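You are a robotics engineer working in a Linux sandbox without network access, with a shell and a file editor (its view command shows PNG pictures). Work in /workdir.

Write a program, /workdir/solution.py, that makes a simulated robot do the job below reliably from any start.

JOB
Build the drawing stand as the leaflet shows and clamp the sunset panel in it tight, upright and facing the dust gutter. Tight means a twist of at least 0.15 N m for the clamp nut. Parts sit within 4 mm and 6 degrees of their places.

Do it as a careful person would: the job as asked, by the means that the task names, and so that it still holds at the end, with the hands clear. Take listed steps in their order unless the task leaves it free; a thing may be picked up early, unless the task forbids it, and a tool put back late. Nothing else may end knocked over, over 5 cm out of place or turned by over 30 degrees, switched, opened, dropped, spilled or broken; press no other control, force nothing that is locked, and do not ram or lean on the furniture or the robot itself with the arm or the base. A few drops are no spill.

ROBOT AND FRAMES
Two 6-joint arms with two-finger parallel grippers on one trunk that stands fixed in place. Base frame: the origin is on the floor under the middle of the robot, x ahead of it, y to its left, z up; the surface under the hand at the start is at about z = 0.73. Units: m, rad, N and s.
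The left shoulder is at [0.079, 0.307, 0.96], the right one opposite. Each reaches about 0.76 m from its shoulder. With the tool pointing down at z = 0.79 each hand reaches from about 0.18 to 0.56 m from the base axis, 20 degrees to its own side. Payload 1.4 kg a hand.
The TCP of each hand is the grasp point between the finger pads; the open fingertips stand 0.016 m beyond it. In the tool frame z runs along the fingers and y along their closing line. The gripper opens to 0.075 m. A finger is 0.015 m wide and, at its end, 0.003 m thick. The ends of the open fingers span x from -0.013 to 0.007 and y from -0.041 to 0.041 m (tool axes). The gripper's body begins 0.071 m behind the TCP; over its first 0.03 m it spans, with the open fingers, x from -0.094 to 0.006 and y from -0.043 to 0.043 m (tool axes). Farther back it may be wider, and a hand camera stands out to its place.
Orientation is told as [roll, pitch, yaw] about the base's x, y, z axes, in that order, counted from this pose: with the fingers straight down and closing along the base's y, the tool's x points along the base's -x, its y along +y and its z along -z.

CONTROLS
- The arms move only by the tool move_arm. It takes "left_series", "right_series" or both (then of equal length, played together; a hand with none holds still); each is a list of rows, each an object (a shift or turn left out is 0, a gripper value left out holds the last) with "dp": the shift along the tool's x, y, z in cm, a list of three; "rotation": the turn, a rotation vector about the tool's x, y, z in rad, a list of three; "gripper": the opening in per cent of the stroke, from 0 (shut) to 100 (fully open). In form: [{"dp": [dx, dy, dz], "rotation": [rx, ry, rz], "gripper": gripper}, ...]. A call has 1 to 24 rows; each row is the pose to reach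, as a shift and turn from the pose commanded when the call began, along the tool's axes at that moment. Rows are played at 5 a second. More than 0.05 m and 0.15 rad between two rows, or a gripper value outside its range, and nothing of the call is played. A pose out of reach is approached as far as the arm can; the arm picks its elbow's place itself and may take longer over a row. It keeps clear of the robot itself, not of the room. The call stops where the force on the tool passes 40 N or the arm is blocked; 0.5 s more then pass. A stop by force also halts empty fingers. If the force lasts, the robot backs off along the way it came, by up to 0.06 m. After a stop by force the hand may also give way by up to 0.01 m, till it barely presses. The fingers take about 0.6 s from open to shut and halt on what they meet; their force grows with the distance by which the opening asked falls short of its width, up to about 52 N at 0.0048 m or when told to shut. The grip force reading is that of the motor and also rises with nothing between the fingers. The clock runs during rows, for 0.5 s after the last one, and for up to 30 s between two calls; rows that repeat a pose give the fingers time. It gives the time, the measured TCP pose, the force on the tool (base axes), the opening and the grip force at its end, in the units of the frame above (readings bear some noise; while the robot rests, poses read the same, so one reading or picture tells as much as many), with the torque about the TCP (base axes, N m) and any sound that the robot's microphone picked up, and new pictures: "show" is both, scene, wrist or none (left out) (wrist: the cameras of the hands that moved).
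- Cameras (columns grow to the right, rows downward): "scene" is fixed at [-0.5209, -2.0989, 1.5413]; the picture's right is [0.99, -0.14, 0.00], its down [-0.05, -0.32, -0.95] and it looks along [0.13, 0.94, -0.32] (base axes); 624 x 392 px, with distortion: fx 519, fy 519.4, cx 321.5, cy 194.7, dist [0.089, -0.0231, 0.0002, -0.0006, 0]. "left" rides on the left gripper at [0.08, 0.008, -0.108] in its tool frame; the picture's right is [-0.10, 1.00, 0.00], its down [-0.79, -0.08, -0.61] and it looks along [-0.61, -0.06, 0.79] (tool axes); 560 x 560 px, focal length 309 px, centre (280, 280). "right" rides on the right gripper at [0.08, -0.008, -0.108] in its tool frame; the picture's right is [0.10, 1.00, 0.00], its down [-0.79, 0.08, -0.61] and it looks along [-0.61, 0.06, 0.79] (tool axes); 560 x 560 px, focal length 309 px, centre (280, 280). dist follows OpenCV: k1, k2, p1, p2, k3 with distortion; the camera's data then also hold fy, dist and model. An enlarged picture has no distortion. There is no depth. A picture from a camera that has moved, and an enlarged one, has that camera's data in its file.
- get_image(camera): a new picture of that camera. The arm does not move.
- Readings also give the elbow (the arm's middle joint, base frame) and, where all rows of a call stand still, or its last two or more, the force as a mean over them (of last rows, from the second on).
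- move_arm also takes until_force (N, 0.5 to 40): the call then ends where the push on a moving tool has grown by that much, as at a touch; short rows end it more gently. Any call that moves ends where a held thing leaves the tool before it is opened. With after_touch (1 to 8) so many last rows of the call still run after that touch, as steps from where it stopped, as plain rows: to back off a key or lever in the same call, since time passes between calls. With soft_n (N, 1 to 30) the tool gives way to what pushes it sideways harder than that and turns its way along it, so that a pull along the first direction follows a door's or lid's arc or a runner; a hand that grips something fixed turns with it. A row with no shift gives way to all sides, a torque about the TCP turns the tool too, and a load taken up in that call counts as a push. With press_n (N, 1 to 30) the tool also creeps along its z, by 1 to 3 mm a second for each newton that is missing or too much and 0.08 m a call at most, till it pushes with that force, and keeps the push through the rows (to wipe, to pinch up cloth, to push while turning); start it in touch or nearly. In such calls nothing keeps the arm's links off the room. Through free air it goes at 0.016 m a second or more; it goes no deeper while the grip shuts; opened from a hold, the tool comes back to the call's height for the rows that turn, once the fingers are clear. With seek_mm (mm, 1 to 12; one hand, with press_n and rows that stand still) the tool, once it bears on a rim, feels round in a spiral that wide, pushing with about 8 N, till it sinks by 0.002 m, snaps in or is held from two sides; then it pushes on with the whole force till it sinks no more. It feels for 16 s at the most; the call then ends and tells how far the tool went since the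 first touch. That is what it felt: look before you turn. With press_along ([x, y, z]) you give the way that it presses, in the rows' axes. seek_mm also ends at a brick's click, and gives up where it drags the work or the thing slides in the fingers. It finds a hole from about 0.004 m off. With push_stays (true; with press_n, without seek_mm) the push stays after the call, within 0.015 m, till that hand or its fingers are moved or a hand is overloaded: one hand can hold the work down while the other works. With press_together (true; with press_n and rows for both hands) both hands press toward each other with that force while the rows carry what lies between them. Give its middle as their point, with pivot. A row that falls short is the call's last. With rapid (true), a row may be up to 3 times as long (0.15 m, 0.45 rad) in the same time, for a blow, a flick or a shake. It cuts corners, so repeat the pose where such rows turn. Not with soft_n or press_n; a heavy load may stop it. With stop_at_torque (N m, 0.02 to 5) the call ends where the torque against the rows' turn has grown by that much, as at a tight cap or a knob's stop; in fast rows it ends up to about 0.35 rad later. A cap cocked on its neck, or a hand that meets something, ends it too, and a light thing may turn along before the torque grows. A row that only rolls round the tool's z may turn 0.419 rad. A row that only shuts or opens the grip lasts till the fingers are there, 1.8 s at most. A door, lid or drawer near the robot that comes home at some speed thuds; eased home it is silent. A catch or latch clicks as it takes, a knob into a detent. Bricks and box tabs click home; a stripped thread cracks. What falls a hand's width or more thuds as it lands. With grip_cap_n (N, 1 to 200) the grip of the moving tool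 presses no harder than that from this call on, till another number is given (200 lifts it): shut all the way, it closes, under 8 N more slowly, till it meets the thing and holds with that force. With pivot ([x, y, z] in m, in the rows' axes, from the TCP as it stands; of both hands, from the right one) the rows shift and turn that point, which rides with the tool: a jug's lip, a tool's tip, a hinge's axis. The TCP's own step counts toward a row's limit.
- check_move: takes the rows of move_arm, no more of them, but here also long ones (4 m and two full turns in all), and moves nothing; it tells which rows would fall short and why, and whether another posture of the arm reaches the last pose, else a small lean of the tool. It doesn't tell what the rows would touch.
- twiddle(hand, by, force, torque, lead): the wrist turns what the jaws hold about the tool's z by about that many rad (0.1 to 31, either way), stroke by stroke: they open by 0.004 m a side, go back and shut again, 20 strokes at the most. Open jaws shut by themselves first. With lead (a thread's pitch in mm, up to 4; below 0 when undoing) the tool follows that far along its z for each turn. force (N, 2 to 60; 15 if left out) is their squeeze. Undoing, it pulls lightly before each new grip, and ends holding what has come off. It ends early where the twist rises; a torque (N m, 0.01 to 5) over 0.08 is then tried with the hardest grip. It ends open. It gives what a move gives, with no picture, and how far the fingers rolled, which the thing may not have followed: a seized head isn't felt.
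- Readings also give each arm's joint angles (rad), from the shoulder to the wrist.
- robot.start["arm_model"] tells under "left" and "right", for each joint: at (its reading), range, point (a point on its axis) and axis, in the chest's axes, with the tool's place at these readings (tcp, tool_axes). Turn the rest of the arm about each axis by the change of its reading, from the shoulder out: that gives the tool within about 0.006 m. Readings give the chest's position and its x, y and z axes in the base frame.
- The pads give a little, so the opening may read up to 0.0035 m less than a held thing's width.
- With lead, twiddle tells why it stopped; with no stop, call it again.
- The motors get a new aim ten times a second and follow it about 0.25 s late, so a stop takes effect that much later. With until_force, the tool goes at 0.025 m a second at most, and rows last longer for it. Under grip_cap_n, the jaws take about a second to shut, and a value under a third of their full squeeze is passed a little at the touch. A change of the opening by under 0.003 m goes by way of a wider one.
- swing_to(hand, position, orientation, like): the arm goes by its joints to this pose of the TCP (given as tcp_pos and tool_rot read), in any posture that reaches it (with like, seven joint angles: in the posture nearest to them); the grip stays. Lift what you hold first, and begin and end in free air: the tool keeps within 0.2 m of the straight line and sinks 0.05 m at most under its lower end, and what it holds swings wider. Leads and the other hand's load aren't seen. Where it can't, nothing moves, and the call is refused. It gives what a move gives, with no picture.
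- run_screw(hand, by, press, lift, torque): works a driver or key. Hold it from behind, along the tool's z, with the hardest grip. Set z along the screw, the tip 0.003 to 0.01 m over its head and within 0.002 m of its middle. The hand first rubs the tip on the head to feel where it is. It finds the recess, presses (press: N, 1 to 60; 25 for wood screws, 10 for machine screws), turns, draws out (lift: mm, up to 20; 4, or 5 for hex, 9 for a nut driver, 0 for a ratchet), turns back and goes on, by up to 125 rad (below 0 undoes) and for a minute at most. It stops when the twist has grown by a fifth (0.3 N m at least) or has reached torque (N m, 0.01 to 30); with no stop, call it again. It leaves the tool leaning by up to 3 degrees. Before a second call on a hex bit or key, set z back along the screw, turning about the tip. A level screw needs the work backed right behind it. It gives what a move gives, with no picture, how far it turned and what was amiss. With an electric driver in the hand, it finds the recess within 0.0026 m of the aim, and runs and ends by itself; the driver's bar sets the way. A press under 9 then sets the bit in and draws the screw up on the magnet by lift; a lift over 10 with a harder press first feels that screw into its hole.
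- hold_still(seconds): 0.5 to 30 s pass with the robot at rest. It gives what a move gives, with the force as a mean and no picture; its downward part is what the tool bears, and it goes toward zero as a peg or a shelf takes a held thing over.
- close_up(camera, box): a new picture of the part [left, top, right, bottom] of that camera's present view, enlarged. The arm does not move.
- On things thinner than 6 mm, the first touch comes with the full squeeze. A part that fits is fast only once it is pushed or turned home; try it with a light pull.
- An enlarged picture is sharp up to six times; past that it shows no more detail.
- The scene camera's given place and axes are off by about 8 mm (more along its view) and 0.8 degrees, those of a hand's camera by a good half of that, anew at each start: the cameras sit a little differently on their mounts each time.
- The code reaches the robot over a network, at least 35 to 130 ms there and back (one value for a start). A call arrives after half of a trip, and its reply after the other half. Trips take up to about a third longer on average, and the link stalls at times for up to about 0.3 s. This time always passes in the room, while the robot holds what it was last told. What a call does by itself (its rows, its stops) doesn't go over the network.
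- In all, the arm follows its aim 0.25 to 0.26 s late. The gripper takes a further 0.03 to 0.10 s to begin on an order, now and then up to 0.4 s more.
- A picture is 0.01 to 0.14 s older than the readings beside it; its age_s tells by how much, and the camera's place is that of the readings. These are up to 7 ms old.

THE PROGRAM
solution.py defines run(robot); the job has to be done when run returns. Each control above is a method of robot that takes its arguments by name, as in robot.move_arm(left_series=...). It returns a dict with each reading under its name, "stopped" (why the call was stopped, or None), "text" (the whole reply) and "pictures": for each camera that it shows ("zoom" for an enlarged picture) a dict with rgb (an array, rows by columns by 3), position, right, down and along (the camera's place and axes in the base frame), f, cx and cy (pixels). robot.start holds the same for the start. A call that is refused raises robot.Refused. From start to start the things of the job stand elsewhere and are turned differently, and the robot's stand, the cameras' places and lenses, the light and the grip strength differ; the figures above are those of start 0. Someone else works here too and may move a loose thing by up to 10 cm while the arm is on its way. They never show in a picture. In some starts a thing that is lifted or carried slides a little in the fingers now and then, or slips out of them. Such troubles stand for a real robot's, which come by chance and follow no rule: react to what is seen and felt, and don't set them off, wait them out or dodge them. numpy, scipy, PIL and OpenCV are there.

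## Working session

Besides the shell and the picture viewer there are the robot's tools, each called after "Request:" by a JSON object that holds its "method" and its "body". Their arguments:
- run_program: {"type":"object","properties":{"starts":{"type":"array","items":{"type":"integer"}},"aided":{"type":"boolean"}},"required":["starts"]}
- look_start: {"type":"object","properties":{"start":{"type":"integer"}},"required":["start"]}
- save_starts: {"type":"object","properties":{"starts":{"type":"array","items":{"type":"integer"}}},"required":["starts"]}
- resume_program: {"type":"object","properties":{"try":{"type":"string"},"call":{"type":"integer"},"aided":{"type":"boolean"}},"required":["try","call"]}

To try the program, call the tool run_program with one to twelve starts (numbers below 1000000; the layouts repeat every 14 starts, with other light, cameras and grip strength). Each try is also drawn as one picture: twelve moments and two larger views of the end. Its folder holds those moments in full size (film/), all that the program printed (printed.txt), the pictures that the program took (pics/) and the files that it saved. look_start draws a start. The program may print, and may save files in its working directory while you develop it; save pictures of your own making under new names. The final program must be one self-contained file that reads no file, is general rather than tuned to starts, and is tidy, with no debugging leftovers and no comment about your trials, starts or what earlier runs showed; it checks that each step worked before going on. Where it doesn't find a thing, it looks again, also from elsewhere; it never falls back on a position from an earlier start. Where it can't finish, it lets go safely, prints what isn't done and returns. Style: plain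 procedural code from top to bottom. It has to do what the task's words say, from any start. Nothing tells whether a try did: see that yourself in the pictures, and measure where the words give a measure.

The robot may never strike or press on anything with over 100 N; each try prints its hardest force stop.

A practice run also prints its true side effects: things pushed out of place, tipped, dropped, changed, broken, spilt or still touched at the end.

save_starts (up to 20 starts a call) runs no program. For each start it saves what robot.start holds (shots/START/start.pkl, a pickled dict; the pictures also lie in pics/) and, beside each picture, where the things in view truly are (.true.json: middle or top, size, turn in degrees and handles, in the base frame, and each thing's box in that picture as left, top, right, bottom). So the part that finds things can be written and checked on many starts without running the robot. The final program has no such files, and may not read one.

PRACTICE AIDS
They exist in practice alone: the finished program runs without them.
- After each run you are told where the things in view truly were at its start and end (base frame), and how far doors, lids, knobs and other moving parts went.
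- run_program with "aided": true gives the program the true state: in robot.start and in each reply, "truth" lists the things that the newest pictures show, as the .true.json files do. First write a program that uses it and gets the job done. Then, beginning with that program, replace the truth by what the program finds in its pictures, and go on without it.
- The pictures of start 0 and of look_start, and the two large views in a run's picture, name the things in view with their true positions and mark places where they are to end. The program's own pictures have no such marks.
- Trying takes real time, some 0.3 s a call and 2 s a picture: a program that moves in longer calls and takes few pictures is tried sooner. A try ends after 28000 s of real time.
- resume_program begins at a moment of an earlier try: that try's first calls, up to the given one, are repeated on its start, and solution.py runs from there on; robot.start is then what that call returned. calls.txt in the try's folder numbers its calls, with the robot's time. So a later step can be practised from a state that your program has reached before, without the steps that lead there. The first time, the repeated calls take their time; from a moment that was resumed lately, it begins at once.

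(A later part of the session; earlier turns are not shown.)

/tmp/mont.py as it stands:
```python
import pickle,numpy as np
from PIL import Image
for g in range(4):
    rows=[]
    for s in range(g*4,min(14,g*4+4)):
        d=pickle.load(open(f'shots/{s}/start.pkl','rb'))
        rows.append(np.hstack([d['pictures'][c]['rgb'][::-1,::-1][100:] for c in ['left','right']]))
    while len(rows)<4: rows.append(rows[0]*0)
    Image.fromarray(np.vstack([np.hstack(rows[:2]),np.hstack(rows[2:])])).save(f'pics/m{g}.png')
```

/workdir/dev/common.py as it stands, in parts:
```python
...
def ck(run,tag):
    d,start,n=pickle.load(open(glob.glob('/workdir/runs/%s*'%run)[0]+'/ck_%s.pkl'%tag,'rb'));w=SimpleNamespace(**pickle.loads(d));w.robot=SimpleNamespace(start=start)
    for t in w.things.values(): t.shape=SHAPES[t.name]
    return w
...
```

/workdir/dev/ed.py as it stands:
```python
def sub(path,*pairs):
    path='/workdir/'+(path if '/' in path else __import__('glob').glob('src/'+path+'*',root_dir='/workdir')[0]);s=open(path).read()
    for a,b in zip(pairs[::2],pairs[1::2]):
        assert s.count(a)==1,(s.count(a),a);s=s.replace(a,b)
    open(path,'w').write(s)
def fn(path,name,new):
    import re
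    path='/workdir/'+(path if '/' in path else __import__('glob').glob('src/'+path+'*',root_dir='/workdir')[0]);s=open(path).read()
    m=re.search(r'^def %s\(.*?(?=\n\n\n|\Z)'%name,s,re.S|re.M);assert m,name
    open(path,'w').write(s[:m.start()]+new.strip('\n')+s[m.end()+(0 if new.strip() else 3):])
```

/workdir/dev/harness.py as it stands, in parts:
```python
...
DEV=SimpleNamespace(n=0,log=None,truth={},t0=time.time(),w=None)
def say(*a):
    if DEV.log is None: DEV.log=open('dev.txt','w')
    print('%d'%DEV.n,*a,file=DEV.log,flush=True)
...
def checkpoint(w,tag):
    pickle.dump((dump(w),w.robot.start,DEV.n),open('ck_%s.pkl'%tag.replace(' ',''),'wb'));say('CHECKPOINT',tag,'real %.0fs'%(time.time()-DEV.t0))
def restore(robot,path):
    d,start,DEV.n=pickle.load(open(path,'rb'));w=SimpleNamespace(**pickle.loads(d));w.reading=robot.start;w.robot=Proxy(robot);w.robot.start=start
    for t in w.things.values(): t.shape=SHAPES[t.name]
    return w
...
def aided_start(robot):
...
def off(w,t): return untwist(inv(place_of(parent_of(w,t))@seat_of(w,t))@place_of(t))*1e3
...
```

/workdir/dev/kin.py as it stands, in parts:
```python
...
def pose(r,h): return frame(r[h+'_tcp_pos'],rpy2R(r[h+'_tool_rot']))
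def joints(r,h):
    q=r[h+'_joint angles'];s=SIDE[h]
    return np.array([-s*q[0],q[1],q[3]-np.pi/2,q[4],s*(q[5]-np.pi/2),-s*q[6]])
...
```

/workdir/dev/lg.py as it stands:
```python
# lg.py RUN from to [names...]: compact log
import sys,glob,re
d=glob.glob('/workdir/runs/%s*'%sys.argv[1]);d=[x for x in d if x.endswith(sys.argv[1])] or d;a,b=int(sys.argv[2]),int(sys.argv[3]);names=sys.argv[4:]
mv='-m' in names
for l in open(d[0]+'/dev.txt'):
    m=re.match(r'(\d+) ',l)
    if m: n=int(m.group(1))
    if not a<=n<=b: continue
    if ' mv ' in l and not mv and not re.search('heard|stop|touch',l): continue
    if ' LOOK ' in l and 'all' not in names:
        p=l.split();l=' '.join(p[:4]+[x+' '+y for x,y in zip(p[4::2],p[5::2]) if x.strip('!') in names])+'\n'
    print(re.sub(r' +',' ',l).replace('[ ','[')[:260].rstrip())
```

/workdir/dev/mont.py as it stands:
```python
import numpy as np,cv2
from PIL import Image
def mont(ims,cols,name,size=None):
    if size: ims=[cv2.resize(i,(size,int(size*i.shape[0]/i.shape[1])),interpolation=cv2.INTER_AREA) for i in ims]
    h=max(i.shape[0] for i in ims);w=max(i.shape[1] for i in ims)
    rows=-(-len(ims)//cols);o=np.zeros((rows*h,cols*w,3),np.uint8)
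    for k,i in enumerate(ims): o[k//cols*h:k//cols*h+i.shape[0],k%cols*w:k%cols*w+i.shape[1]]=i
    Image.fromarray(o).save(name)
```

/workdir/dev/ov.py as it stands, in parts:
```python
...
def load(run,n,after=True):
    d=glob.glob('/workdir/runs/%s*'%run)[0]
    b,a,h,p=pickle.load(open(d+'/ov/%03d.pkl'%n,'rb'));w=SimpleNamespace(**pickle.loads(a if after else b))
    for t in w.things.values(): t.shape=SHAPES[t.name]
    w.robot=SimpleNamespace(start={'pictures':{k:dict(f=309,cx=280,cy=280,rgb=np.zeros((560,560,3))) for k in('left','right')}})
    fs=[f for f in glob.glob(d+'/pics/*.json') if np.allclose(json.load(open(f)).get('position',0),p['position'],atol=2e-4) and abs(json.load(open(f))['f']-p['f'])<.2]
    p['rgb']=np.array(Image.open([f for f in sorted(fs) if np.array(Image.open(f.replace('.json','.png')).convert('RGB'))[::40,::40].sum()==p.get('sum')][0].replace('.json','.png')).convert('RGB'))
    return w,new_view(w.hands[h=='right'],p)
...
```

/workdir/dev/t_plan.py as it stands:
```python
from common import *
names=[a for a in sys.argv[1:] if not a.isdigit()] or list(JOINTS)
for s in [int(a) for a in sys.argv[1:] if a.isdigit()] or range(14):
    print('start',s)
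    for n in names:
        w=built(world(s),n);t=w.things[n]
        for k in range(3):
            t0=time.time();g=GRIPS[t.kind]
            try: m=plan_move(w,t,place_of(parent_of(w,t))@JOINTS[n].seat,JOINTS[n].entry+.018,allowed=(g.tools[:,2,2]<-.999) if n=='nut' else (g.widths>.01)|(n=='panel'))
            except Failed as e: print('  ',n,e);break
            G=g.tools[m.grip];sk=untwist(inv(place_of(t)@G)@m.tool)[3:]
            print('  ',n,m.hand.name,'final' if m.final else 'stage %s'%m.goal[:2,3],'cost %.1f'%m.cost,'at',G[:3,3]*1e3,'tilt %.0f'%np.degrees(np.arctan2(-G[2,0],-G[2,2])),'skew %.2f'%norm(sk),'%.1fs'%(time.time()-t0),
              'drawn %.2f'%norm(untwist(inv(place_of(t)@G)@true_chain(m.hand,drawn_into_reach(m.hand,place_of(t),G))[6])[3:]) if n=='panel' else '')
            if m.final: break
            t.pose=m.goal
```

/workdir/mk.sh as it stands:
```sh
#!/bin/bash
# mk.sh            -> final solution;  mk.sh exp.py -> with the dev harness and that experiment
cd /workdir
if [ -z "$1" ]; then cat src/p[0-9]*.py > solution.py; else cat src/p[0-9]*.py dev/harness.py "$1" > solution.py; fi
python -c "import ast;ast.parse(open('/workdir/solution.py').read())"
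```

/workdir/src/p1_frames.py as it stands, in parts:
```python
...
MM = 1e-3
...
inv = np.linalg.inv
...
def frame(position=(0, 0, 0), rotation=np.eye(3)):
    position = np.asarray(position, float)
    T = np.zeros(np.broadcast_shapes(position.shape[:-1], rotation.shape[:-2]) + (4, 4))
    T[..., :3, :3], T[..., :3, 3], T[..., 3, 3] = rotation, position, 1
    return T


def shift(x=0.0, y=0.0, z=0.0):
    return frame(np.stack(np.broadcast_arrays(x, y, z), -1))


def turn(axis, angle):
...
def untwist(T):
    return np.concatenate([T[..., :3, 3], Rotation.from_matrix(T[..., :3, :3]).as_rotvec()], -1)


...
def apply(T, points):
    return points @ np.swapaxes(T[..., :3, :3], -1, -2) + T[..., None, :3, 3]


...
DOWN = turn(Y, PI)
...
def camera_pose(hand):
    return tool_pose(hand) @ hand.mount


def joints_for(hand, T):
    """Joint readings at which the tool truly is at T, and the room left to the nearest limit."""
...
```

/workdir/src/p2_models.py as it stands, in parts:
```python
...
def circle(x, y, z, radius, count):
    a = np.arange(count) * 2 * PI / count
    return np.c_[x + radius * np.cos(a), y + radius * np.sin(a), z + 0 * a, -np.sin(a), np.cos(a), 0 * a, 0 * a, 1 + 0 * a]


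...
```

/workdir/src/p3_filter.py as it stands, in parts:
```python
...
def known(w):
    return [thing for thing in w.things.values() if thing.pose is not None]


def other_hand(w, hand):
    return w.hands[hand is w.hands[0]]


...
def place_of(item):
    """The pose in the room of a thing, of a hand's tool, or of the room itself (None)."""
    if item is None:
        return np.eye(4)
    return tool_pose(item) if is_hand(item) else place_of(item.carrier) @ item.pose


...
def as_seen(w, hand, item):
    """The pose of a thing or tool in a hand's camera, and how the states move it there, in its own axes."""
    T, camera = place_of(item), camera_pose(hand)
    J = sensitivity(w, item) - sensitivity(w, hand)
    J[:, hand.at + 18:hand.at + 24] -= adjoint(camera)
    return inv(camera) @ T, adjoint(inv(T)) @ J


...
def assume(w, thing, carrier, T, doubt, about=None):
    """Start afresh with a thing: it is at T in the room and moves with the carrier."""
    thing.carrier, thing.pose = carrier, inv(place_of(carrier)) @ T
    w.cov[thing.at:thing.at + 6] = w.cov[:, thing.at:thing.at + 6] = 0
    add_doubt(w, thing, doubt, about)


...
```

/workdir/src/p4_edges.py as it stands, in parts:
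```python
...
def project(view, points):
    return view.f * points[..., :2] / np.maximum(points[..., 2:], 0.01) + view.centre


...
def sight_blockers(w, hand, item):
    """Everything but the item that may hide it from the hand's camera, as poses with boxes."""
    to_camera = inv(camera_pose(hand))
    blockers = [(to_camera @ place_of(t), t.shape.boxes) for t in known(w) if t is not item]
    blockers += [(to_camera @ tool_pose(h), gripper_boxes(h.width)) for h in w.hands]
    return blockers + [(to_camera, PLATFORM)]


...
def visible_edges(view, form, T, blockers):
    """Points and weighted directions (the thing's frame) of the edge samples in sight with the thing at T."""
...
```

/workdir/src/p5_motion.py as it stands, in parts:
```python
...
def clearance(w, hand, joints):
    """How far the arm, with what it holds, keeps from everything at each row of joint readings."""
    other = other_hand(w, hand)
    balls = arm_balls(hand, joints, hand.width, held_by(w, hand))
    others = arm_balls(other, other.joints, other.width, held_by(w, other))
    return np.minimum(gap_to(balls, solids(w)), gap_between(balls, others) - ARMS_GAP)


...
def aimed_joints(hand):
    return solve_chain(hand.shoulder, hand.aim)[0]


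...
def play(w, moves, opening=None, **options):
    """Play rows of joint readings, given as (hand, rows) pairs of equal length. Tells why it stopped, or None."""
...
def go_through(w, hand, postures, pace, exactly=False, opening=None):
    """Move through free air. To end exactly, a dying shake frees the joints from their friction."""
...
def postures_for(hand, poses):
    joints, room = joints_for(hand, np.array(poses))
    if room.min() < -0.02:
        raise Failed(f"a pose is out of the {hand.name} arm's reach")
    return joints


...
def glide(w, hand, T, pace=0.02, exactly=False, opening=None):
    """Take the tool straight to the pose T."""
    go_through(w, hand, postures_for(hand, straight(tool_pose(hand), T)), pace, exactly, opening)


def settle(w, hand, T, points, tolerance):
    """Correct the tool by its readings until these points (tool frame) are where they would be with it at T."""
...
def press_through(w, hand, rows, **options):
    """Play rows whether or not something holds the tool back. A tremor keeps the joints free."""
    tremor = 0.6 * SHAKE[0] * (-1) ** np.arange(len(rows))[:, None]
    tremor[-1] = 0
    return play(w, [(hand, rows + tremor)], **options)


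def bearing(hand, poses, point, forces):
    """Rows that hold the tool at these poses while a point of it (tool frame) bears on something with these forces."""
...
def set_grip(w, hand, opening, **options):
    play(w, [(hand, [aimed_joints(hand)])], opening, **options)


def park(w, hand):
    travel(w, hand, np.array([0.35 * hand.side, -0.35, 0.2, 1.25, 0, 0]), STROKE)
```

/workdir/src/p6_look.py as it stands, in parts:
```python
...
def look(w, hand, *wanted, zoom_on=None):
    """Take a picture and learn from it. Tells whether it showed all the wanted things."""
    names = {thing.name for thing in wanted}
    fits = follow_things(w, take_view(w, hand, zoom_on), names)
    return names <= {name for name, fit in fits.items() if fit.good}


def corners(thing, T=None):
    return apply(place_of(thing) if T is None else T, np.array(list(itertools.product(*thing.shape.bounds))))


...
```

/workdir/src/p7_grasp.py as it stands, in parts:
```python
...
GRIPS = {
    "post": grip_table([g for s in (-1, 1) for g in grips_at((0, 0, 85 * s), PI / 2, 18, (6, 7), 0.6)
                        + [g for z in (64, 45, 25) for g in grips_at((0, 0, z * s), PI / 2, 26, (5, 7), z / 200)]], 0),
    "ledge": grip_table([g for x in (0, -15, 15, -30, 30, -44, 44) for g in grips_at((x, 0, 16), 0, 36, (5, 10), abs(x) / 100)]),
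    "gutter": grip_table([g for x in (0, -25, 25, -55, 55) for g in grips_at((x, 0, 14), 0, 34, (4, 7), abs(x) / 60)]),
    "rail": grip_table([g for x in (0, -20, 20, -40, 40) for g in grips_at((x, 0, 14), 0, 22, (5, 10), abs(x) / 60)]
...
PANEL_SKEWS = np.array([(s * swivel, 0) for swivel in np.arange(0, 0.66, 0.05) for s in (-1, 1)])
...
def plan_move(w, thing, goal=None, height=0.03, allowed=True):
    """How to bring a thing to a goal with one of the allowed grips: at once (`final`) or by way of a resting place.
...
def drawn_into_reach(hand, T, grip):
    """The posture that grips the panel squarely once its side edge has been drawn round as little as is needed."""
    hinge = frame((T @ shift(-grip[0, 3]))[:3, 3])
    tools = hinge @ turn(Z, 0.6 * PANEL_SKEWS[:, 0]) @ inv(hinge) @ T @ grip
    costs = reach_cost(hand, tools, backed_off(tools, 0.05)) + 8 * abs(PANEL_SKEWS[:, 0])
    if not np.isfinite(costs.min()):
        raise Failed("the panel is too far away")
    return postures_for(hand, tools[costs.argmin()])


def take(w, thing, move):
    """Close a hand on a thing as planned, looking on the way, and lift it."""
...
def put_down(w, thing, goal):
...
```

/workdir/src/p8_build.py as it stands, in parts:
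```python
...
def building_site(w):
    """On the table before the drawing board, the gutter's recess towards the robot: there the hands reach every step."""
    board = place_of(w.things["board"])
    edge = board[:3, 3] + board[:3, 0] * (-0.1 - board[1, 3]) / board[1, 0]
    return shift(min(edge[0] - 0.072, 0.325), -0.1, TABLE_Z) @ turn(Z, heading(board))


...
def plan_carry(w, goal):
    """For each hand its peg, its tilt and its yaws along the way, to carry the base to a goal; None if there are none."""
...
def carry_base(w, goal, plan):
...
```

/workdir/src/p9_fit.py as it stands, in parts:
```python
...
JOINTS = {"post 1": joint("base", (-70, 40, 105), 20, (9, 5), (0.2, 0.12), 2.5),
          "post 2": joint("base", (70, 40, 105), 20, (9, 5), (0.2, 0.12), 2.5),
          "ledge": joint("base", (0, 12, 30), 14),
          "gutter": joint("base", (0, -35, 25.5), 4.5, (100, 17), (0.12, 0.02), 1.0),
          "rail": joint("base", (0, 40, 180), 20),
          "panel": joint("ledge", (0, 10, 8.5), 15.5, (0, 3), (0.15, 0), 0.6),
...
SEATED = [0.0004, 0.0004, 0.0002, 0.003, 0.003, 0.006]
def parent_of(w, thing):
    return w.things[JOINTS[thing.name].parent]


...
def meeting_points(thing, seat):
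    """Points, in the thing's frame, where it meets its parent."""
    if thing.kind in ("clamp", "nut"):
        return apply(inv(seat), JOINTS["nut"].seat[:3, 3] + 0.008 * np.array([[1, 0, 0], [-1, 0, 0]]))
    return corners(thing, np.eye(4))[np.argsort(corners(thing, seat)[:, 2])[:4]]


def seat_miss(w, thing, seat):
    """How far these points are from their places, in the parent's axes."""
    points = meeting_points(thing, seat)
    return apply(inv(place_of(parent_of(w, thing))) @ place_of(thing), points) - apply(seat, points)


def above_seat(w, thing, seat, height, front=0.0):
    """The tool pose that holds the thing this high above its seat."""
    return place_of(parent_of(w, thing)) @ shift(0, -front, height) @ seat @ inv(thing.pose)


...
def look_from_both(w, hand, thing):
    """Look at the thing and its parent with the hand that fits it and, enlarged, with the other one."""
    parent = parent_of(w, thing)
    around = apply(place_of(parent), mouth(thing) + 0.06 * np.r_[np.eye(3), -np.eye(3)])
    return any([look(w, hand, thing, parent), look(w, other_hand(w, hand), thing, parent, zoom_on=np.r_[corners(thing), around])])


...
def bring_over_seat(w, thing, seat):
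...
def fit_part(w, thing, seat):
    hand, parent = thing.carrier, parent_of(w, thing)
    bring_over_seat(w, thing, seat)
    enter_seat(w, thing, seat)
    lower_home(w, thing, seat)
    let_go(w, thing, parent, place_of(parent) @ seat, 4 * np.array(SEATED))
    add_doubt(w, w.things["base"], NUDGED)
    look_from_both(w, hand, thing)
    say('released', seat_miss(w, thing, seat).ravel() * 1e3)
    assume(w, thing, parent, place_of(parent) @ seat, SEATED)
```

```bash
cd /workdir/dev; python - <<'EOF'
from ed import *
sub('p7','+ 8 * abs(PANEL_SKEWS[:, 0])','+ 15 * abs(PANEL_SKEWS[:, 0])')
open('harness.py','a').write('''def start_no(): return int(__import__('re').search(r'start(\\d+)',os.getcwd()).group(1))
def do(w,n,took=False,fit=True):
    t=w.things[n];par=parent_of(w,t);g=GRIPS[t.kind]
    for k in range(0 if took else 3):
        m=plan_move(w,t,place_of(par)@JOINTS[n].seat,JOINTS[n].entry+.018,allowed=(g.tools[:,2,2]<-.999) if n=='nut' else (g.widths>.01)|(n=='panel'));w.seat=inv(place_of(par))@m.goal
        take(w,t,m)
        say('in hand',untwist(t.pose@g.tools[m.grip])*1e3,untwist(g.tools[m.grip]@DOWN)*1e3,m.cost,m.final)
        if m.final: break
        put_down(w,t,m.goal)
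    checkpoint(w,'took'+n)
    if fit: fit_part(w,t,w.seat);checkpoint(w,n)
''')
EOF
cat > e1.py <<'EOF'
def experiment(robot):
    w=aided_start(robot);checkpoint(w,'survey')
    site=building_site(w);carry_base(w,site,plan_carry(w,site));checkpoint(w,'base')
    for n in ['post 1','post 2','ledge','gutter','rail','panel','clamp']: do(w,n)
EOF
cat > e2.py <<'EOF'
def experiment(robot):
    w=restore(robot,'../024_start%d/ck_rail.pkl'%start_no())
    for n in ['panel','clamp']: do(w,n)
EOF
cd ..; ./mk.sh dev/e2.py
```

```text
(no output)
```

Request:
{"method": "resume_program", "body": {"try": "024_start0", "call": 260, "aided": true}}

```text
start 0: the program ran to its end; ended at 625 s after 66 calls; force stops 0; side effects: none; picture: runs/025_start0/film.png
truly, at the start (base frame, m): stand base middle [0.411, 0.019, 0.759], turned -160.0 degrees; stand post middle [0.467, -0.275, 0.748], turned -180.0 degrees; stand post middle [0.523, -0.275, 0.748], turned -180.0 degrees; head rail middle [0.579, -0.275, 0.762], turned -90.0 degrees; grooved ledge middle [0.409, 0.205, 0.749], turned -175.0 degrees; dust gutter middle [0.545, 0.235, 0.749], turned -90.0 degrees; sunset panel middle [0.659, -0.225, 0.829], turned -90.0 degrees; panel clamp middle [0.672, 0.112, 0.75], turned 14.0 degrees; clamp nut middle [0.592, -0.465, 0.737], turned 171.0 degrees; press nut middle [0.485, 0.4, 0.737], turned -90.0 degrees; press nut middle [0.485, 0.47, 0.737], turned -90.0 degrees; rammer middle [0.552, 0.435, 0.756], turned -90.0 degrees; rammer middle [0.552, 0.383, 0.756], turned -90.0 degrees; rammer middle [0.552, 0.487, 0.756], turned -90.0 degrees; rammer holder middle [0.575, 0.435, 0.74], turned -90.0 degrees; rammer middle [0.598, 0.409,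 0.756], turned -90.0 degrees
truly, at the end (base frame, m): stand base middle [0.327, -0.102, 0.752], turned -88.0 degrees; stand post middle [0.365, -0.03, 0.835], turned -88.0 degrees; stand post middle [0.37, -0.17, 0.835], turned -88.0 degrees; head rail middle [0.367, -0.1, 0.933], turned -88.0 degrees; grooved ledge middle [0.339, -0.102, 0.772], turned -88.0 degrees; dust gutter middle [0.292, -0.102, 0.765], turned -88.0 degrees; sunset panel middle [0.349, -0.103, 0.85], turned -88.0 degrees; panel clamp middle [0.359, -0.099, 0.931], turned -88.0 degrees; clamp nut middle [0.592, -0.465, 0.737], turned 171.0 degrees; slotted block middle [0.628, -0.218, 0.753], turned -109.0 degrees; drawing board middle [0.682, -0.025, 0.734], turned -90.0 degrees
```

Request:
{"method": "resume_program", "body": {"try": "024_start4", "call": 193, "aided": true}}

```text
start 4: the program ran to its end; ended at 475 s after 56 calls; force stops 0; side effects: none; picture: runs/026_start4/film.png
truly, at the start (base frame, m): stand base middle [0.354, 0.014, 0.76], turned -39.0 degrees; stand post middle [0.417, -0.238, 0.748], turned -178.0 degrees; stand post middle [0.473, -0.236, 0.748], turned -178.0 degrees; head rail middle [0.645, -0.397, 0.759], turned -38.0 degrees; grooved ledge middle [0.352, 0.265, 0.75], turned -50.0 degrees; dust gutter middle [0.474, 0.275, 0.749], turned -88.0 degrees; sunset panel middle [0.607, -0.18, 0.829], turned -88.0 degrees; panel clamp middle [0.552, 0.324, 0.75], turned 161.0 degrees; clamp nut middle [0.621, -0.024, 0.746], turned -118.0 degrees; slotted block middle [0.605, -0.18, 0.753], turned -88.0 degrees; drawing board middle [0.621, 0.021, 0.734], turned -88.0 degrees; drawing stand leaflet middle [0.75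, 0.146, 0.872], turned -88.0 degrees
truly, at the end (base frame, m): stand base middle [0.313, -0.101, 0.752], turned -88.0 degrees; stand post middle [0.351, -0.029, 0.835], turned -88.0 degrees; stand post middle [0.355, -0.169, 0.835], turned -88.0 degrees; head rail middle [0.353, -0.099, 0.934], turned 92.0 degrees; grooved ledge middle [0.324, -0.101, 0.772], turned -88.0 degrees; dust gutter middle [0.278, -0.102, 0.765], turned -88.0 degrees; sunset panel middle [0.334, -0.102, 0.85], turned -88.0 degrees; panel clamp middle [0.36, -0.098, 0.938], turned 91.0 degrees; clamp nut middle [0.621, -0.024, 0.746], turned -118.0 degrees; slotted block middle [0.586, -0.179, 0.753], turned -100.0 degrees; drawing board middle [0.621, 0.021, 0.734], turned -88.0 degrees
```

```bash
cd /workdir; python dev/lg.py 025_start0 260 330 panel ledge rail clamp; python dev/lg.py 026_start4 190 230 panel ledge rail clamp
```

```text
264 LOOK r f309 panel 72,70/2/104
266 LOOK r f309 panel 79,78/0/83
271 LOOK r f309 panel 91,80/1/68
271 in hand [1.2 -0. -0.7 1.3 4.9 5.5] [86.6 0. 59.6 0. 959.9 0. ] 2.3001152725272562 True
271 CHECKPOINT tookpanel real 460s
274 LOOK r f309 ledge 95,66/1/45 rail 97,92/5/78 panel 97,86/0/70
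277 LOOK r f309 ledge 95,91/1/43 rail 85,75/1/61 panel 94,82/1/70
278 LOOK l f575 ledge 97,94/3/106 panel 75,81/8/134
281 LOOK r f309 ledge 89,82/3/102 panel 97,87/0/70 rail 88,71/3/76 clamp 94,91/2/56
282 LOOK l f566 ledge 100,97/0/101 panel 88,77/1/135
282 miss [1.2 0.7 -0.5 1.2 0.8 -0.5 1.5 0.8 0.2 1.5 0.7 0.2]
285 LOOK r f309 ledge 83,75/1/105 panel 74,61/6/71 rail 86,65/4/74 clamp 94,91/0/57
286 LOOK l f570 ledge 99,94/0/102 panel 93,88/2/139
286 miss [2. -0.6 -0.2 2. -0.7 -0.2 0.1 -0.8 0.1 0.1 -0.7 0.1]
289 LOOK r f309 ledge 81,73/2/104 panel 74,61/0/71 rail 88,71/0/75 clamp 94,91/1/54
290 LOOK l f568 ledge 100,97/0/101 panel 87,78/1/139
290 miss [0.5 -0.6 0.2 0.5 -0.6 0.2 -0.1 -0.7 0.2 -0.1 -0.6 0.2]
291 lowered [1 -1] [0.3 0.2 9.2 0.3 0.2 9.2 0.3 1. 10.7 0.3 1. 10.7]
293 home [0.6 -0.4 -2.8 0.5 -0.4 -2.7 0.5 0.6 -1.2 0.6 0.6 -1.2]
296 LOOK r f309 ledge 98,94/1/51 !rail 38,32/1/75 panel 95,92/2/66
297 LOOK l f591 ledge 100,97/1/101 rail 94,92/8/128 panel 70,51/3/112
297 released [1.8 -0. -0.2 1.7 -0. -0.1 1.7 0.7 -0.3 1.8 0.7 -0.4]
297 CHECKPOINT panel real 545s
301 LOOK l f309 clamp 94,90/2/90
303 LOOK l f309 clamp 98,92/2/64
307 LOOK l f309 clamp 95,85/2/60
307 in hand [-1.4 -0.1 -2.6 2.1 3.8 -5. ] [-4.6 0. 18.9 0. -872.7 0. ] 0.7019567631494597 True
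307 CHECKPOINT tookclamp real 569s
309 LOOK l f309 rail 92,81/3/95 !panel 53,33/14/62 clamp 95,90/0/60
312 LOOK l f309 rail 88,71/1/86 !panel 50,33/12/53 clamp 95,90/0/60
313 LOOK r f879 rail 86,80/5/51 clamp 95,92/9/72 !panel 53,40/13/56
318 LOOK l f309 rail 81,71/1/83 !panel 52,33/9/46 clamp 93,90/0/60
319 LOOK r f875 rail 92,86/1/92 clamp 94,89/5/71 !panel 54,50/14/55
319 miss [-1.2 -0.2 0.3 -1.3 -0.2 0.3]
320 lowered [1 -1] [-1.1 -0.6 18.1 -1.1 -0.7 18.3]
322 home [-2.2 -0.7 -0.7 -2.2 -0.7 -0.6]
325 LOOK l f309 rail 90,82/1/72 panel 90,72/3/30 clamp 81,69/1/79
326 LOOK r f833 rail 89,87/1/79 clamp 91,85/1/94 !panel 50,25/1/40
326 released [-0.7 -0.3 0. -0.7 -0.3 -0. ]
326 CHECKPOINT clamp real 628s
198 LOOK r f309 panel 78,73/1/100
200 LOOK r f309 panel 84,81/1/86
205 LOOK r f309 panel 92,67/1/71
205 in hand [-0.9 -0.1 -1.7 -1.3 4.7 -1.3] [86.6 0. 59.6 0. 959.9 0. ] 1.4000000000000001 True
205 CHECKPOINT tookpanel real 390s
208 LOOK r f309 ledge 95,66/4/42 rail 89,66/6/92 panel 92,80/1/69
211 LOOK r f309 ledge 95,91/2/43 !rail 33,35/1/56 panel 94,82/0/69
212 LOOK l f540 ledge 98,97/4/113 panel 88,70/1/110
214 LOOK r f309 ledge 99,92/2/102 panel 65,64/0/70 rail 87,80/5/73
215 LOOK l f515 ledge 100,97/1/108 panel 79,73/9/112
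215 miss [-0.1 0.3 -0.3 -0.1 0.3 -0.3 -0.3 0.3 0. -0.2 0.3 0. ]
216 lowered [-1 -1] [0.8 0.2 8.9 0.8 0.2 8.9 0.8 0.5 9.7 0.8 0.5 9.7]
218 home [0.6 -0. -0.9 0.6 -0. -0.9 0.6 0.5 0.3 0.6 0.5 0.3]
221 LOOK r f309 ledge 91,86/1/48 rail 73,70/7/78 panel 90,85/1/70
222 LOOK l f570 ledge 100,97/2/106 rail 88,70/8/80 panel 97,95/4/86
222 released [1.8 0.3 1.6 1.8 0.3 1.7 1.8 0.2 1.2 1.8 0.2 1.2]
222 CHECKPOINT panel real 461s
226 LOOK l f309 clamp 98,96/3/90
228 LOOK l f309 clamp 100,98/0/90
```

```bash
cd /workdir/dev; python ov.py 025_start0 313 319 325 326 -s 700
```

```text
(no output)
```

View /workdir/tmp/a.png

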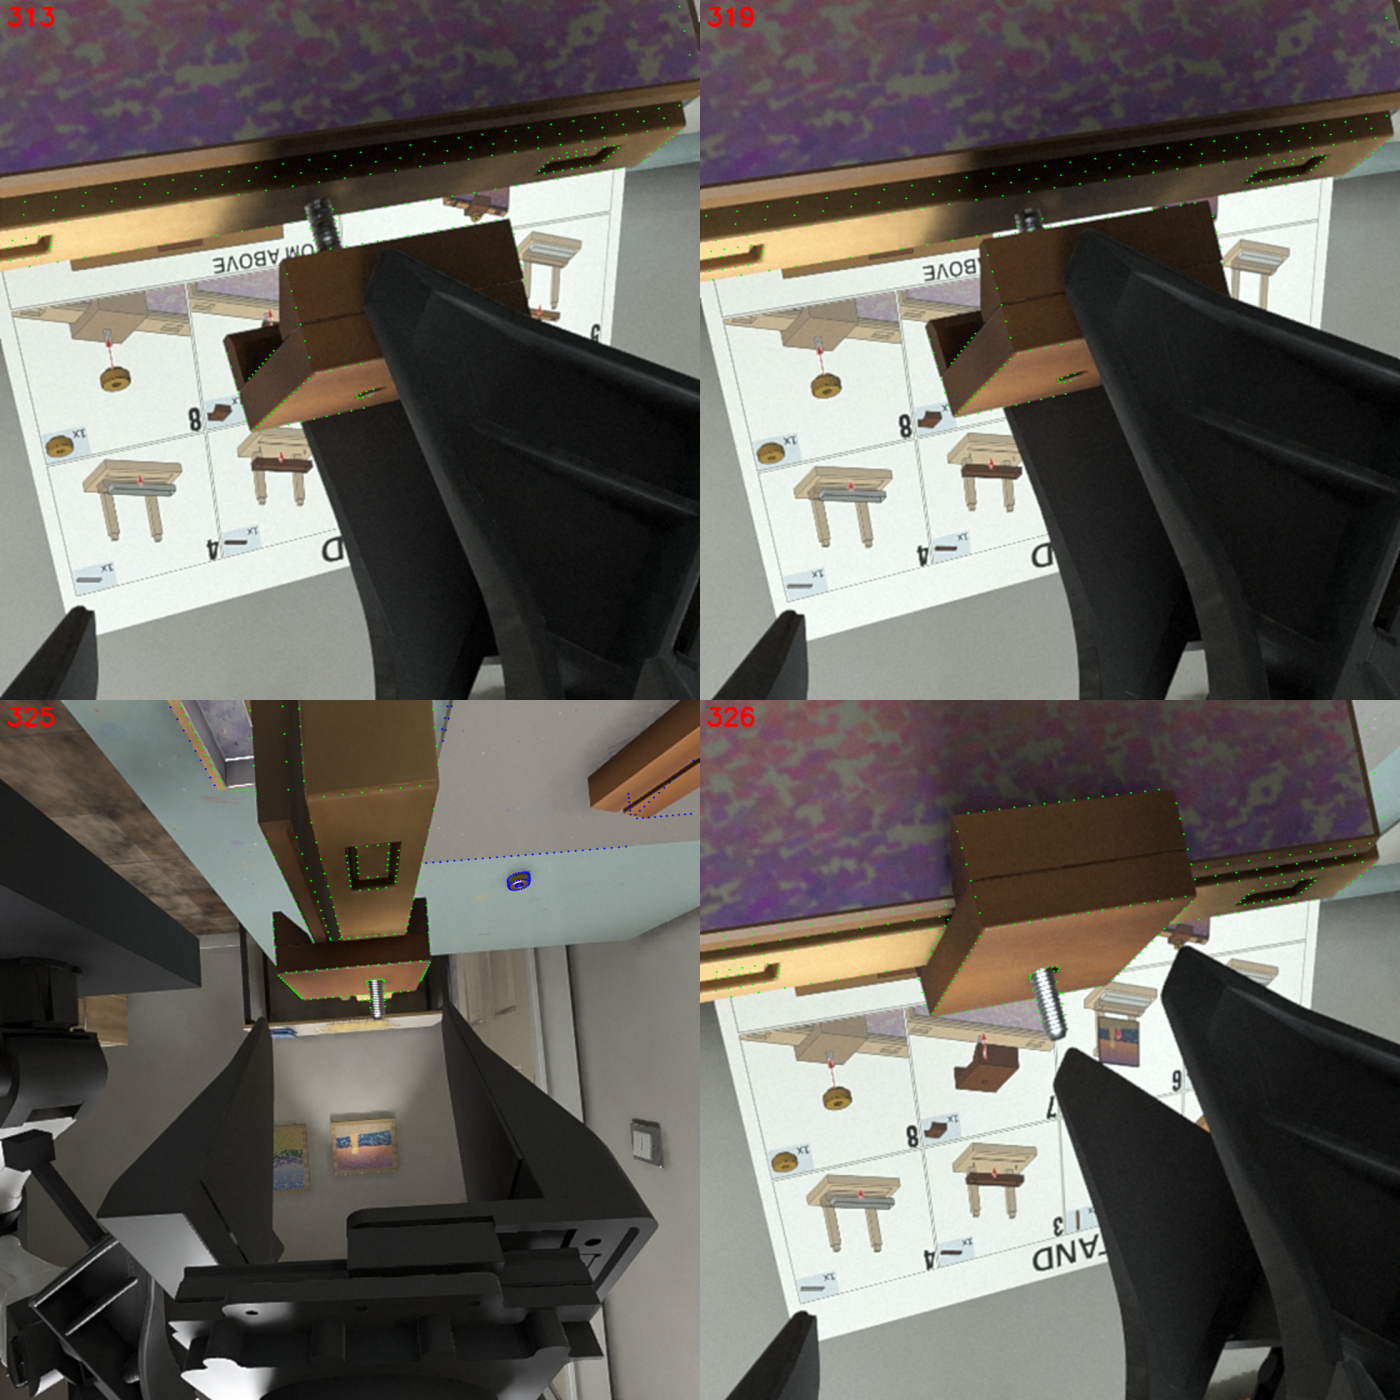

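```bash
cd /workdir/dev; tail -2 ../runs/025_start0/calls.txt | cut -c1-200; python - <<'EOF'
from ed import *
sub('p9','assume(w, thing, parent, place_of(parent) @ seat, SEATED)','assume(w, thing, parent, place_of(parent) @ JOINTS[thing.name].seat, SEATED)')
EOF
OMP_NUM_THREADS=1 python t_plan.py nut
cat > e2.py <<'EOF'
def experiment(robot):
    w=restore(robot,'../025_start0/ck_clamp.pkl')
    do(w,'nut',fit=False);t=w.things['nut'];hand=t.carrier;seat=w.seat
    bring_over_seat(w,t,seat)
    for k in range(2):
        settle(w,hand,above_seat(w,t,seat,.018),apply(t.pose,meeting_points(t,seat)),.0006);look_from_both(w,hand,t);say('miss',seat_miss(w,t,seat).ravel()*1e3,off(w,t))
    checkpoint(w,'over')
EOF
cd ..; ./mk.sh dev/e2.py
```

```text
325 624.9 s get_image
326 625.3 s close_up
start 0
   nut right final cost 0.7 at [-0.  0. 21.] tilt 0 skew 0.00 1.7s 
start 1
   nut right final cost 2.1 at [-0. -0. 21.] tilt 0 skew 0.15 3.0s 
start 2
   nut no hand can take the nut where it lies
start 3
   nut no hand can take the nut where it lies
start 4
   nut right final cost 3.2 at [-0. -0. 21.] tilt 0 skew 0.30 10.0s 
start 5
   nut right final cost 0.1 at [-0.  0. 19.] tilt 0 skew 0.00 2.6s 
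start 6
   nut right final cost 2.2 at [-0.  0. 21.] tilt 0 skew 0.15 4.9s 
start 7
   nut right stage [ 0.46 -0.09] cost 3.0 at [ 3.59 -3.59 19.88] tilt 25 skew 0.15 5.7s 
   nut right final cost 0.0 at [ 0. -0. 19.] tilt 0 skew 0.00 3.3s 
start 8
   nut right stage [ 0.5  -0.14] cost 3.3 at [-3.86 -6.68 18.19] tilt 40 skew 0.15 4.4s 
   nut right final cost 0.2 at [ 0.  0. 19.] tilt 0 skew 0.00 2.3s 
start 9
   nut right final cost 0.1 at [-0.  0. 19.] tilt 0 skew 0.00 2.8s 
start 10
   nut no hand can take the nut where it lies
start 11
   nut right final cost 0.1 at [ 0. -0. 19.] tilt 0 skew 0.00 2.7s 
start 12
   nut right final cost 1.1 at [ 0. -0. 19.] tilt 0 skew 0.15 3.8s 
start 13
   nut no hand can take the nut where it lies
```

Request:
{"method": "resume_program", "body": {"try": "025_start0", "call": 326, "aided": true}}

```text
start 0: the program ran to its end; ended at 675 s after 25 calls; force stops 0; side effects: te nut0 is still touched; picture: runs/027_start0/film.png
truly, at the start (base frame, m): stand base middle [0.411, 0.019, 0.759], turned -160.0 degrees; stand post middle [0.467, -0.275, 0.748], turned -180.0 degrees; stand post middle [0.523, -0.275, 0.748], turned -180.0 degrees; head rail middle [0.579, -0.275, 0.762], turned -90.0 degrees; grooved ledge middle [0.409, 0.205, 0.749], turned -175.0 degrees; dust gutter middle [0.545, 0.235, 0.749], turned -90.0 degrees; sunset panel middle [0.659, -0.225, 0.829], turned -90.0 degrees; panel clamp middle [0.672, 0.112, 0.75], turned 14.0 degrees; clamp nut middle [0.592, -0.465, 0.737], turned 171.0 degrees; press nut middle [0.485, 0.4, 0.737], turned -90.0 degrees; press nut middle [0.485, 0.47, 0.737], turned -90.0 degrees; rammer middle [0.552, 0.435, 0.756], turned -90.0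 degrees; rammer middle [0.552, 0.383, 0.756], turned -90.0 degrees; rammer middle [0.552, 0.487, 0.756], turned -90.0 degrees; rammer holder middle [0.575, 0.435, 0.74], turned -90.0 degrees; rammer middle [0.598, 0.409, 0.756], turned -90.0 degrees
truly, at the end (base frame, m): stand base middle [0.327, -0.102, 0.752], turned -88.0 degrees; stand post middle [0.365, -0.03, 0.835], turned -88.0 degrees; stand post middle [0.37, -0.17, 0.835], turned -88.0 degrees; head rail middle [0.367, -0.1, 0.933], turned -88.0 degrees; grooved ledge middle [0.339, -0.102, 0.772], turned -88.0 degrees; dust gutter middle [0.292, -0.102, 0.765], turned -88.0 degrees; sunset panel middle [0.349, -0.103, 0.85], turned -88.0 degrees; panel clamp middle [0.359, -0.1, 0.931], turned -88.0 degrees; clamp nut middle [0.367, -0.099, 0.966], turned -141.0 degrees; slotted block middle [0.628, -0.218, 0.753], turned -109.0 degrees; drawing board middle [0.682, -0.025, 0.734], turned -90.0 degrees
```

```bash
cd /workdir; python dev/lg.py 027_start0 326 400 nut rail clamp
```

```text
330 LOOK r f309 nut 70,66/0/58
332 LOOK r f309 nut 68,61/0/58
336 LOOK r f309 nut 86,82/1/38
336 in hand [-1.6 0.5 -0.3 6.6 18.7 0. ] [-0. -0. 21. 0. -0. 1047.2] 1.002709865555353 True
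336 CHECKPOINT tooknut real 199s
338 LOOK r f309 rail 90,75/1/81 clamp 94,91/4/91 nut 81,64/0/38
341 LOOK r f309 rail 89,69/1/76 clamp 90,86/0/71 nut 81,76/0/38
342 LOOK l f1037 rail 92,89/2/81 clamp 86,78/1/100 nut 80,70/16/41
346 LOOK r f309 rail 97,93/1/71 clamp 92,89/0/68 nut 92,83/0/39
347 LOOK l f1037 rail 90,87/1/83 clamp 84,77/0/101 nut 76,73/1/39
347 miss [-2.2 -0.6 17.3 -2.2 -0.7 17.3] [-1.1 -2. 17.3 0.2 4. 9. ]
350 LOOK r f309 rail 95,84/0/72 clamp 92,89/0/69 nut 84,72/0/39
351 LOOK l f1037 rail 91,87/1/83 clamp 85,80/0/101 nut 79,76/0/39
351 miss [-0.5 0.3 17.7 -0.5 0.3 17.7] [-0.6 -0.2 17.7 0.2 1.6 0.4]
351 CHECKPOINT over real 243s
```

```bash
cd /workdir/dev; cat > crop.py <<'EOF'
# crop.py RUN thing margin_mm n... : enlarged overlays round a thing
from ov import *
run,name,mg=sys.argv[1:4];ims=[];raw='-raw' in sys.argv
for n in [a for a in sys.argv[4:] if a.isdigit()]:
    w,v=load(run,int(n));t=w.things[name.replace('post','post ')];c=corners(t);c=np.concatenate([c+d for d in np.r_[np.eye(3),-np.eye(3)]*float(mg)*MM])
    uv=project(v,apply(inv(camera_pose(v.hand)),c));side=min(np.ptp(uv,axis=0).max(),560);o=(uv.min(0)+uv.max(0)-side)/2;z=520/side
    im=cv2.warpAffine(v.picture['rgb'],np.array([[z,0,-o[0]*z],[0,z,-o[1]*z]]),(520,520),flags=cv2.INTER_CUBIC)
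    for u in [] if raw else known(w):
        T=as_seen(w,v.hand,u)[0];P,A=visible_edges(v,u.shape,T,sight_blockers(w,v.hand,u))
        for a in project(v,apply(T,P)): cv2.circle(im,tuple(((a-o)*z*16).astype(int)),18,(0,255,0) if u is t else (0,0,255),-1,cv2.LINE_AA,4)
    cv2.putText(im,n,(10,30),0,1,(255,0,0),2);ims.append(im)
mont(ims,3 if len(ims)!=4 and len(ims)>2 else 2,'/workdir/tmp/a.png',520)
EOF
python crop.py 027_start0 nut 10 330 332 336 341 350 351
```

```text
(no output)
```

View /workdir/tmp/a.png

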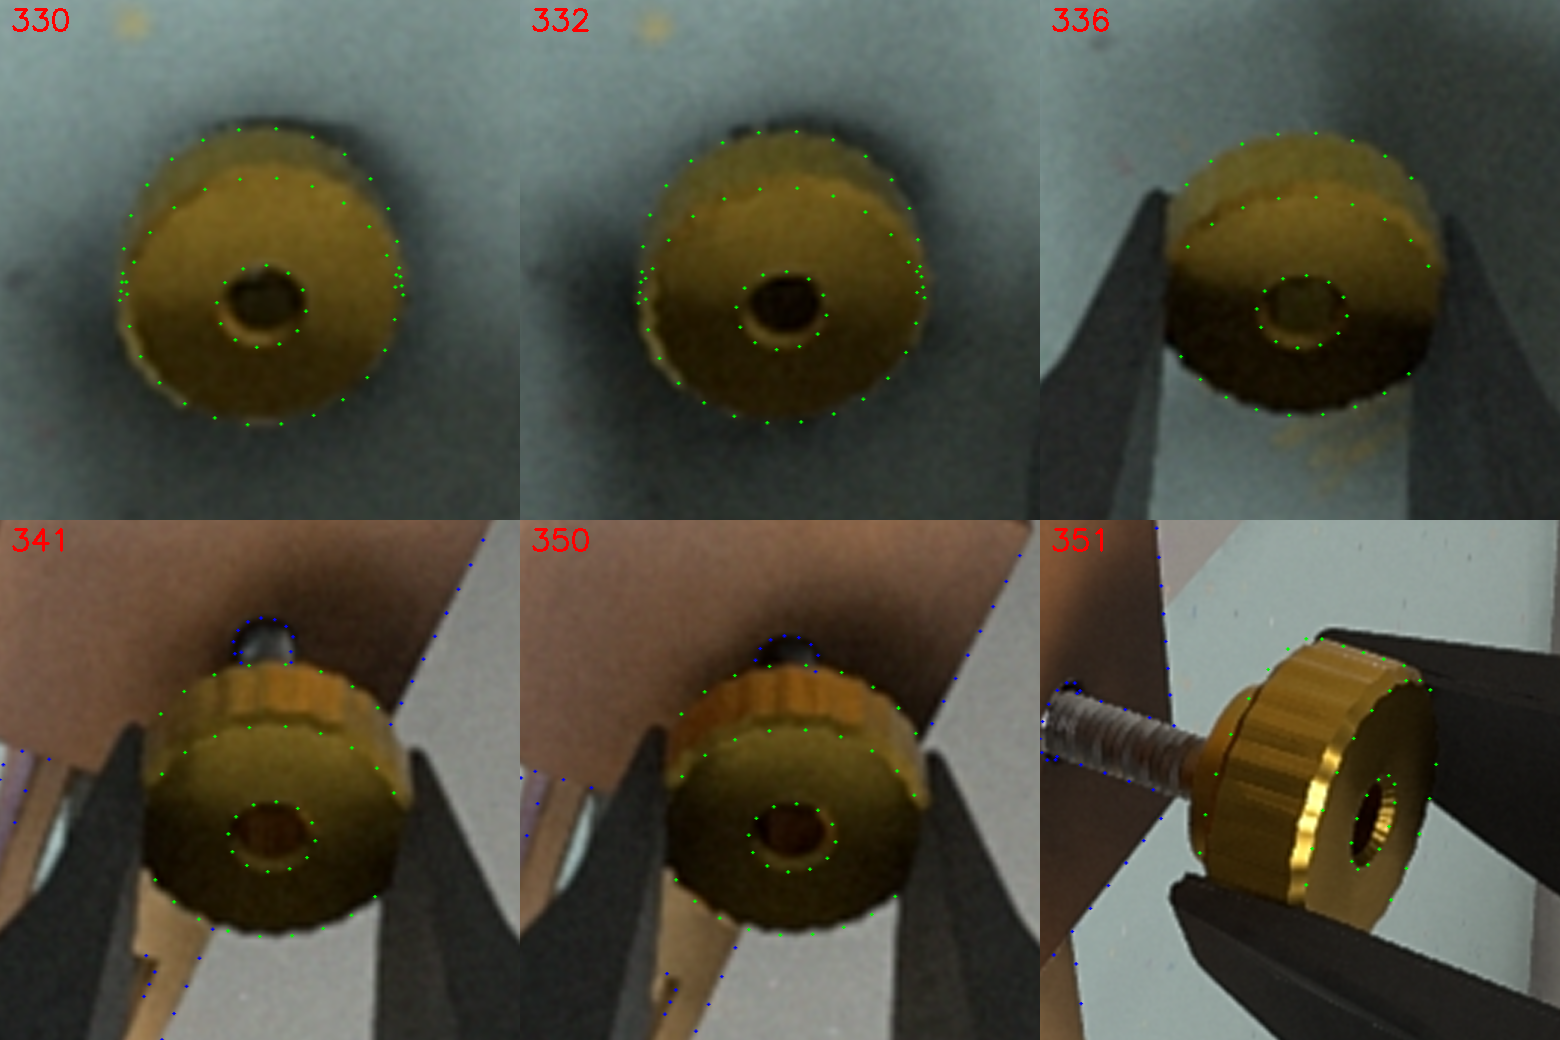

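```bash
cd /workdir/dev; cat > t1.py <<'EOF'
from common import *
w=ck('027_start0','over');t=w.things['nut'];hand=t.carrier
p=(place_of(w.things['rail'])@JOINTS['nut'].seat)[:3,3];b=math.atan2(*(p-hand.shoulder[:3,3])[1::-1]);r=np.arange(2.1,-2.11,-.3)
for h in (.04,.02):
    J,room=joints_for(hand,frame(p+[0,0,h])@turn(Z,b+r)@DOWN);print(room,J[:,5],sep='\n')
t.carrier=None;print(clearance(w,hand,J)*1e3)
EOF
OMP_NUM_THREADS=1 python t1.py
cat > e2.py <<'EOF'
def experiment(robot):
    w=restore(robot,'../027_start0/ck_over.pkl');t=w.things['nut'];hand=t.carrier;rail=w.things['rail']
    park(w,other_hand(w,hand))
    def tools(h,r):
        p=(place_of(rail)@JOINTS['nut'].seat)[:3,3];b=math.atan2(*(p-hand.shoulder[:3,3])[1::-1])
        return frame(p+[0,0,h])@turn(Z,b+r)@DOWN@frame(-held)
    held=t.pose[:3,3].copy();R=np.linspace(1.6,-1.6,24)
    go_through(w,hand,postures_for(hand,tools(.02,np.linspace(-hand.joints[5],1.6,12))),.03,True)
    for k in range(2):
        held=t.pose[:3,3].copy();settle(w,hand,tools(.0175,1.6),held[None],.0005);look(w,hand,t,rail);say('off',off(w,t))
    press_through(w,hand,bearing(hand,np.array([tools(h,1.6) for h in np.linspace(.017,.0125,8)]),held,np.array([0,0,-1.5])));say('down',off(w,t))
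    look(w,hand,t,rail);say('down',off(w,t),DEV.truth['clamp nut'])
    for k in range(6):
        h=off(w,t)[2]*MM
        play(w,[(hand,bearing(hand,shift(z=np.linspace(0,-.0007,24))@tools(h,R),held,np.array([0,0,-2])))],stop_at_torque=.25);say('turned',off(w,t),(aimed_joints(hand)-hand.joints)*1e3)
        assume(w,t,rail,place_of(t),[.001,.001,.001,.02,.02,.01])
        set_grip(w,hand,.036);look(w,hand,t,rail);say('open',off(w,t),DEV.truth['clamp nut'])
        h=off(w,t)[2]*MM
        play(w,[(hand,postures_for(hand,tools(h,R[::-1])))]);glide(w,hand,tools(h,R[0]),.008,True)
        set_grip(w,hand,0);assume(w,t,hand,place_of(t),[.001,.001,.001,.02,.02,.01])
    checkpoint(w,'six')
EOF
cd ..; ./mk.sh dev/e2.py
```

```text
[0.06 0.15 0.13 0.1  0.08 0.06 0.04 0.04 0.04 0.06 0.08 0.1  0.13 0.15 0.07]
[-2.   -1.69 -1.39 -1.1  -0.82 -0.55 -0.28 -0.01  0.26  0.53  0.8   1.09  1.37  1.67  1.98]
[0.06 0.23 0.21 0.18 0.16 0.14 0.13 0.12 0.13 0.14 0.16 0.18 0.21 0.23 0.07]
[-2.   -1.69 -1.39 -1.1  -0.82 -0.55 -0.28 -0.01  0.26  0.53  0.81  1.09  1.37  1.67  1.98]
[-2.27  1.03 -5.3  -7.9   3.98  3.98  3.98  3.98  3.99  4.   -3.53 -5.08  0.43  3.98  3.96]
```

Request:
{"method": "resume_program", "body": {"try": "027_start0", "call": 351, "aided": true}}

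```text
start 0: the program ran to its end; ended at 814 s after 53 calls; force stops 0; side effects: te nut0 is still touched; picture: runs/028_start0/film.png
truly, at the start (base frame, m): stand base middle [0.411, 0.019, 0.759], turned -160.0 degrees; stand post middle [0.467, -0.275, 0.748], turned -180.0 degrees; stand post middle [0.523, -0.275, 0.748], turned -180.0 degrees; head rail middle [0.579, -0.275, 0.762], turned -90.0 degrees; grooved ledge middle [0.409, 0.205, 0.749], turned -175.0 degrees; dust gutter middle [0.545, 0.235, 0.749], turned -90.0 degrees; sunset panel middle [0.659, -0.225, 0.829], turned -90.0 degrees; panel clamp middle [0.672, 0.112, 0.75], turned 14.0 degrees; clamp nut middle [0.592, -0.465, 0.737], turned 171.0 degrees; press nut middle [0.485, 0.4, 0.737], turned -90.0 degrees; press nut middle [0.485, 0.47, 0.737], turned -90.0 degrees; rammer middle [0.552, 0.435, 0.756], turned -90.0 degrees; rammer middle [0.552, 0.383, 0.756], turned -90.0 degrees; rammer middle [0.552, 0.487, 0.756], turned -90.0 degrees; rammer holder middle [0.575, 0.435, 0.74], turned -90.0 degrees; rammer middle [0.598, 0.409, 0.756], turned -90.0 degrees
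truly, at the end (base frame, m): stand base middle [0.327, -0.102, 0.752], turned -88.0 degrees; stand post middle [0.365, -0.03, 0.835], turned -89.0 degrees; stand post middle [0.369, -0.17, 0.835], turned -88.0 degrees; head rail middle [0.367, -0.1, 0.933], turned -88.0 degrees; grooved ledge middle [0.339, -0.102, 0.772], turned -88.0 degrees; dust gutter middle [0.292, -0.102, 0.765], turned -88.0 degrees; sunset panel middle [0.349, -0.103, 0.85], turned -88.0 degrees; panel clamp middle [0.359, -0.1, 0.931], turned -88.0 degrees; clamp nut middle [0.367, -0.1, 0.952], turned 56.0 degrees; slotted block middle [0.628, -0.218, 0.753], turned -109.0 degrees; press nut middle [0.485, 0.4, 0.737], turned -90.0 degrees; drawing board middle [0.682, -0.025, 0.734], turned -90.0 degrees; press nut middle [0.485, 0.47, 0.737], turned -90.0 degrees
```

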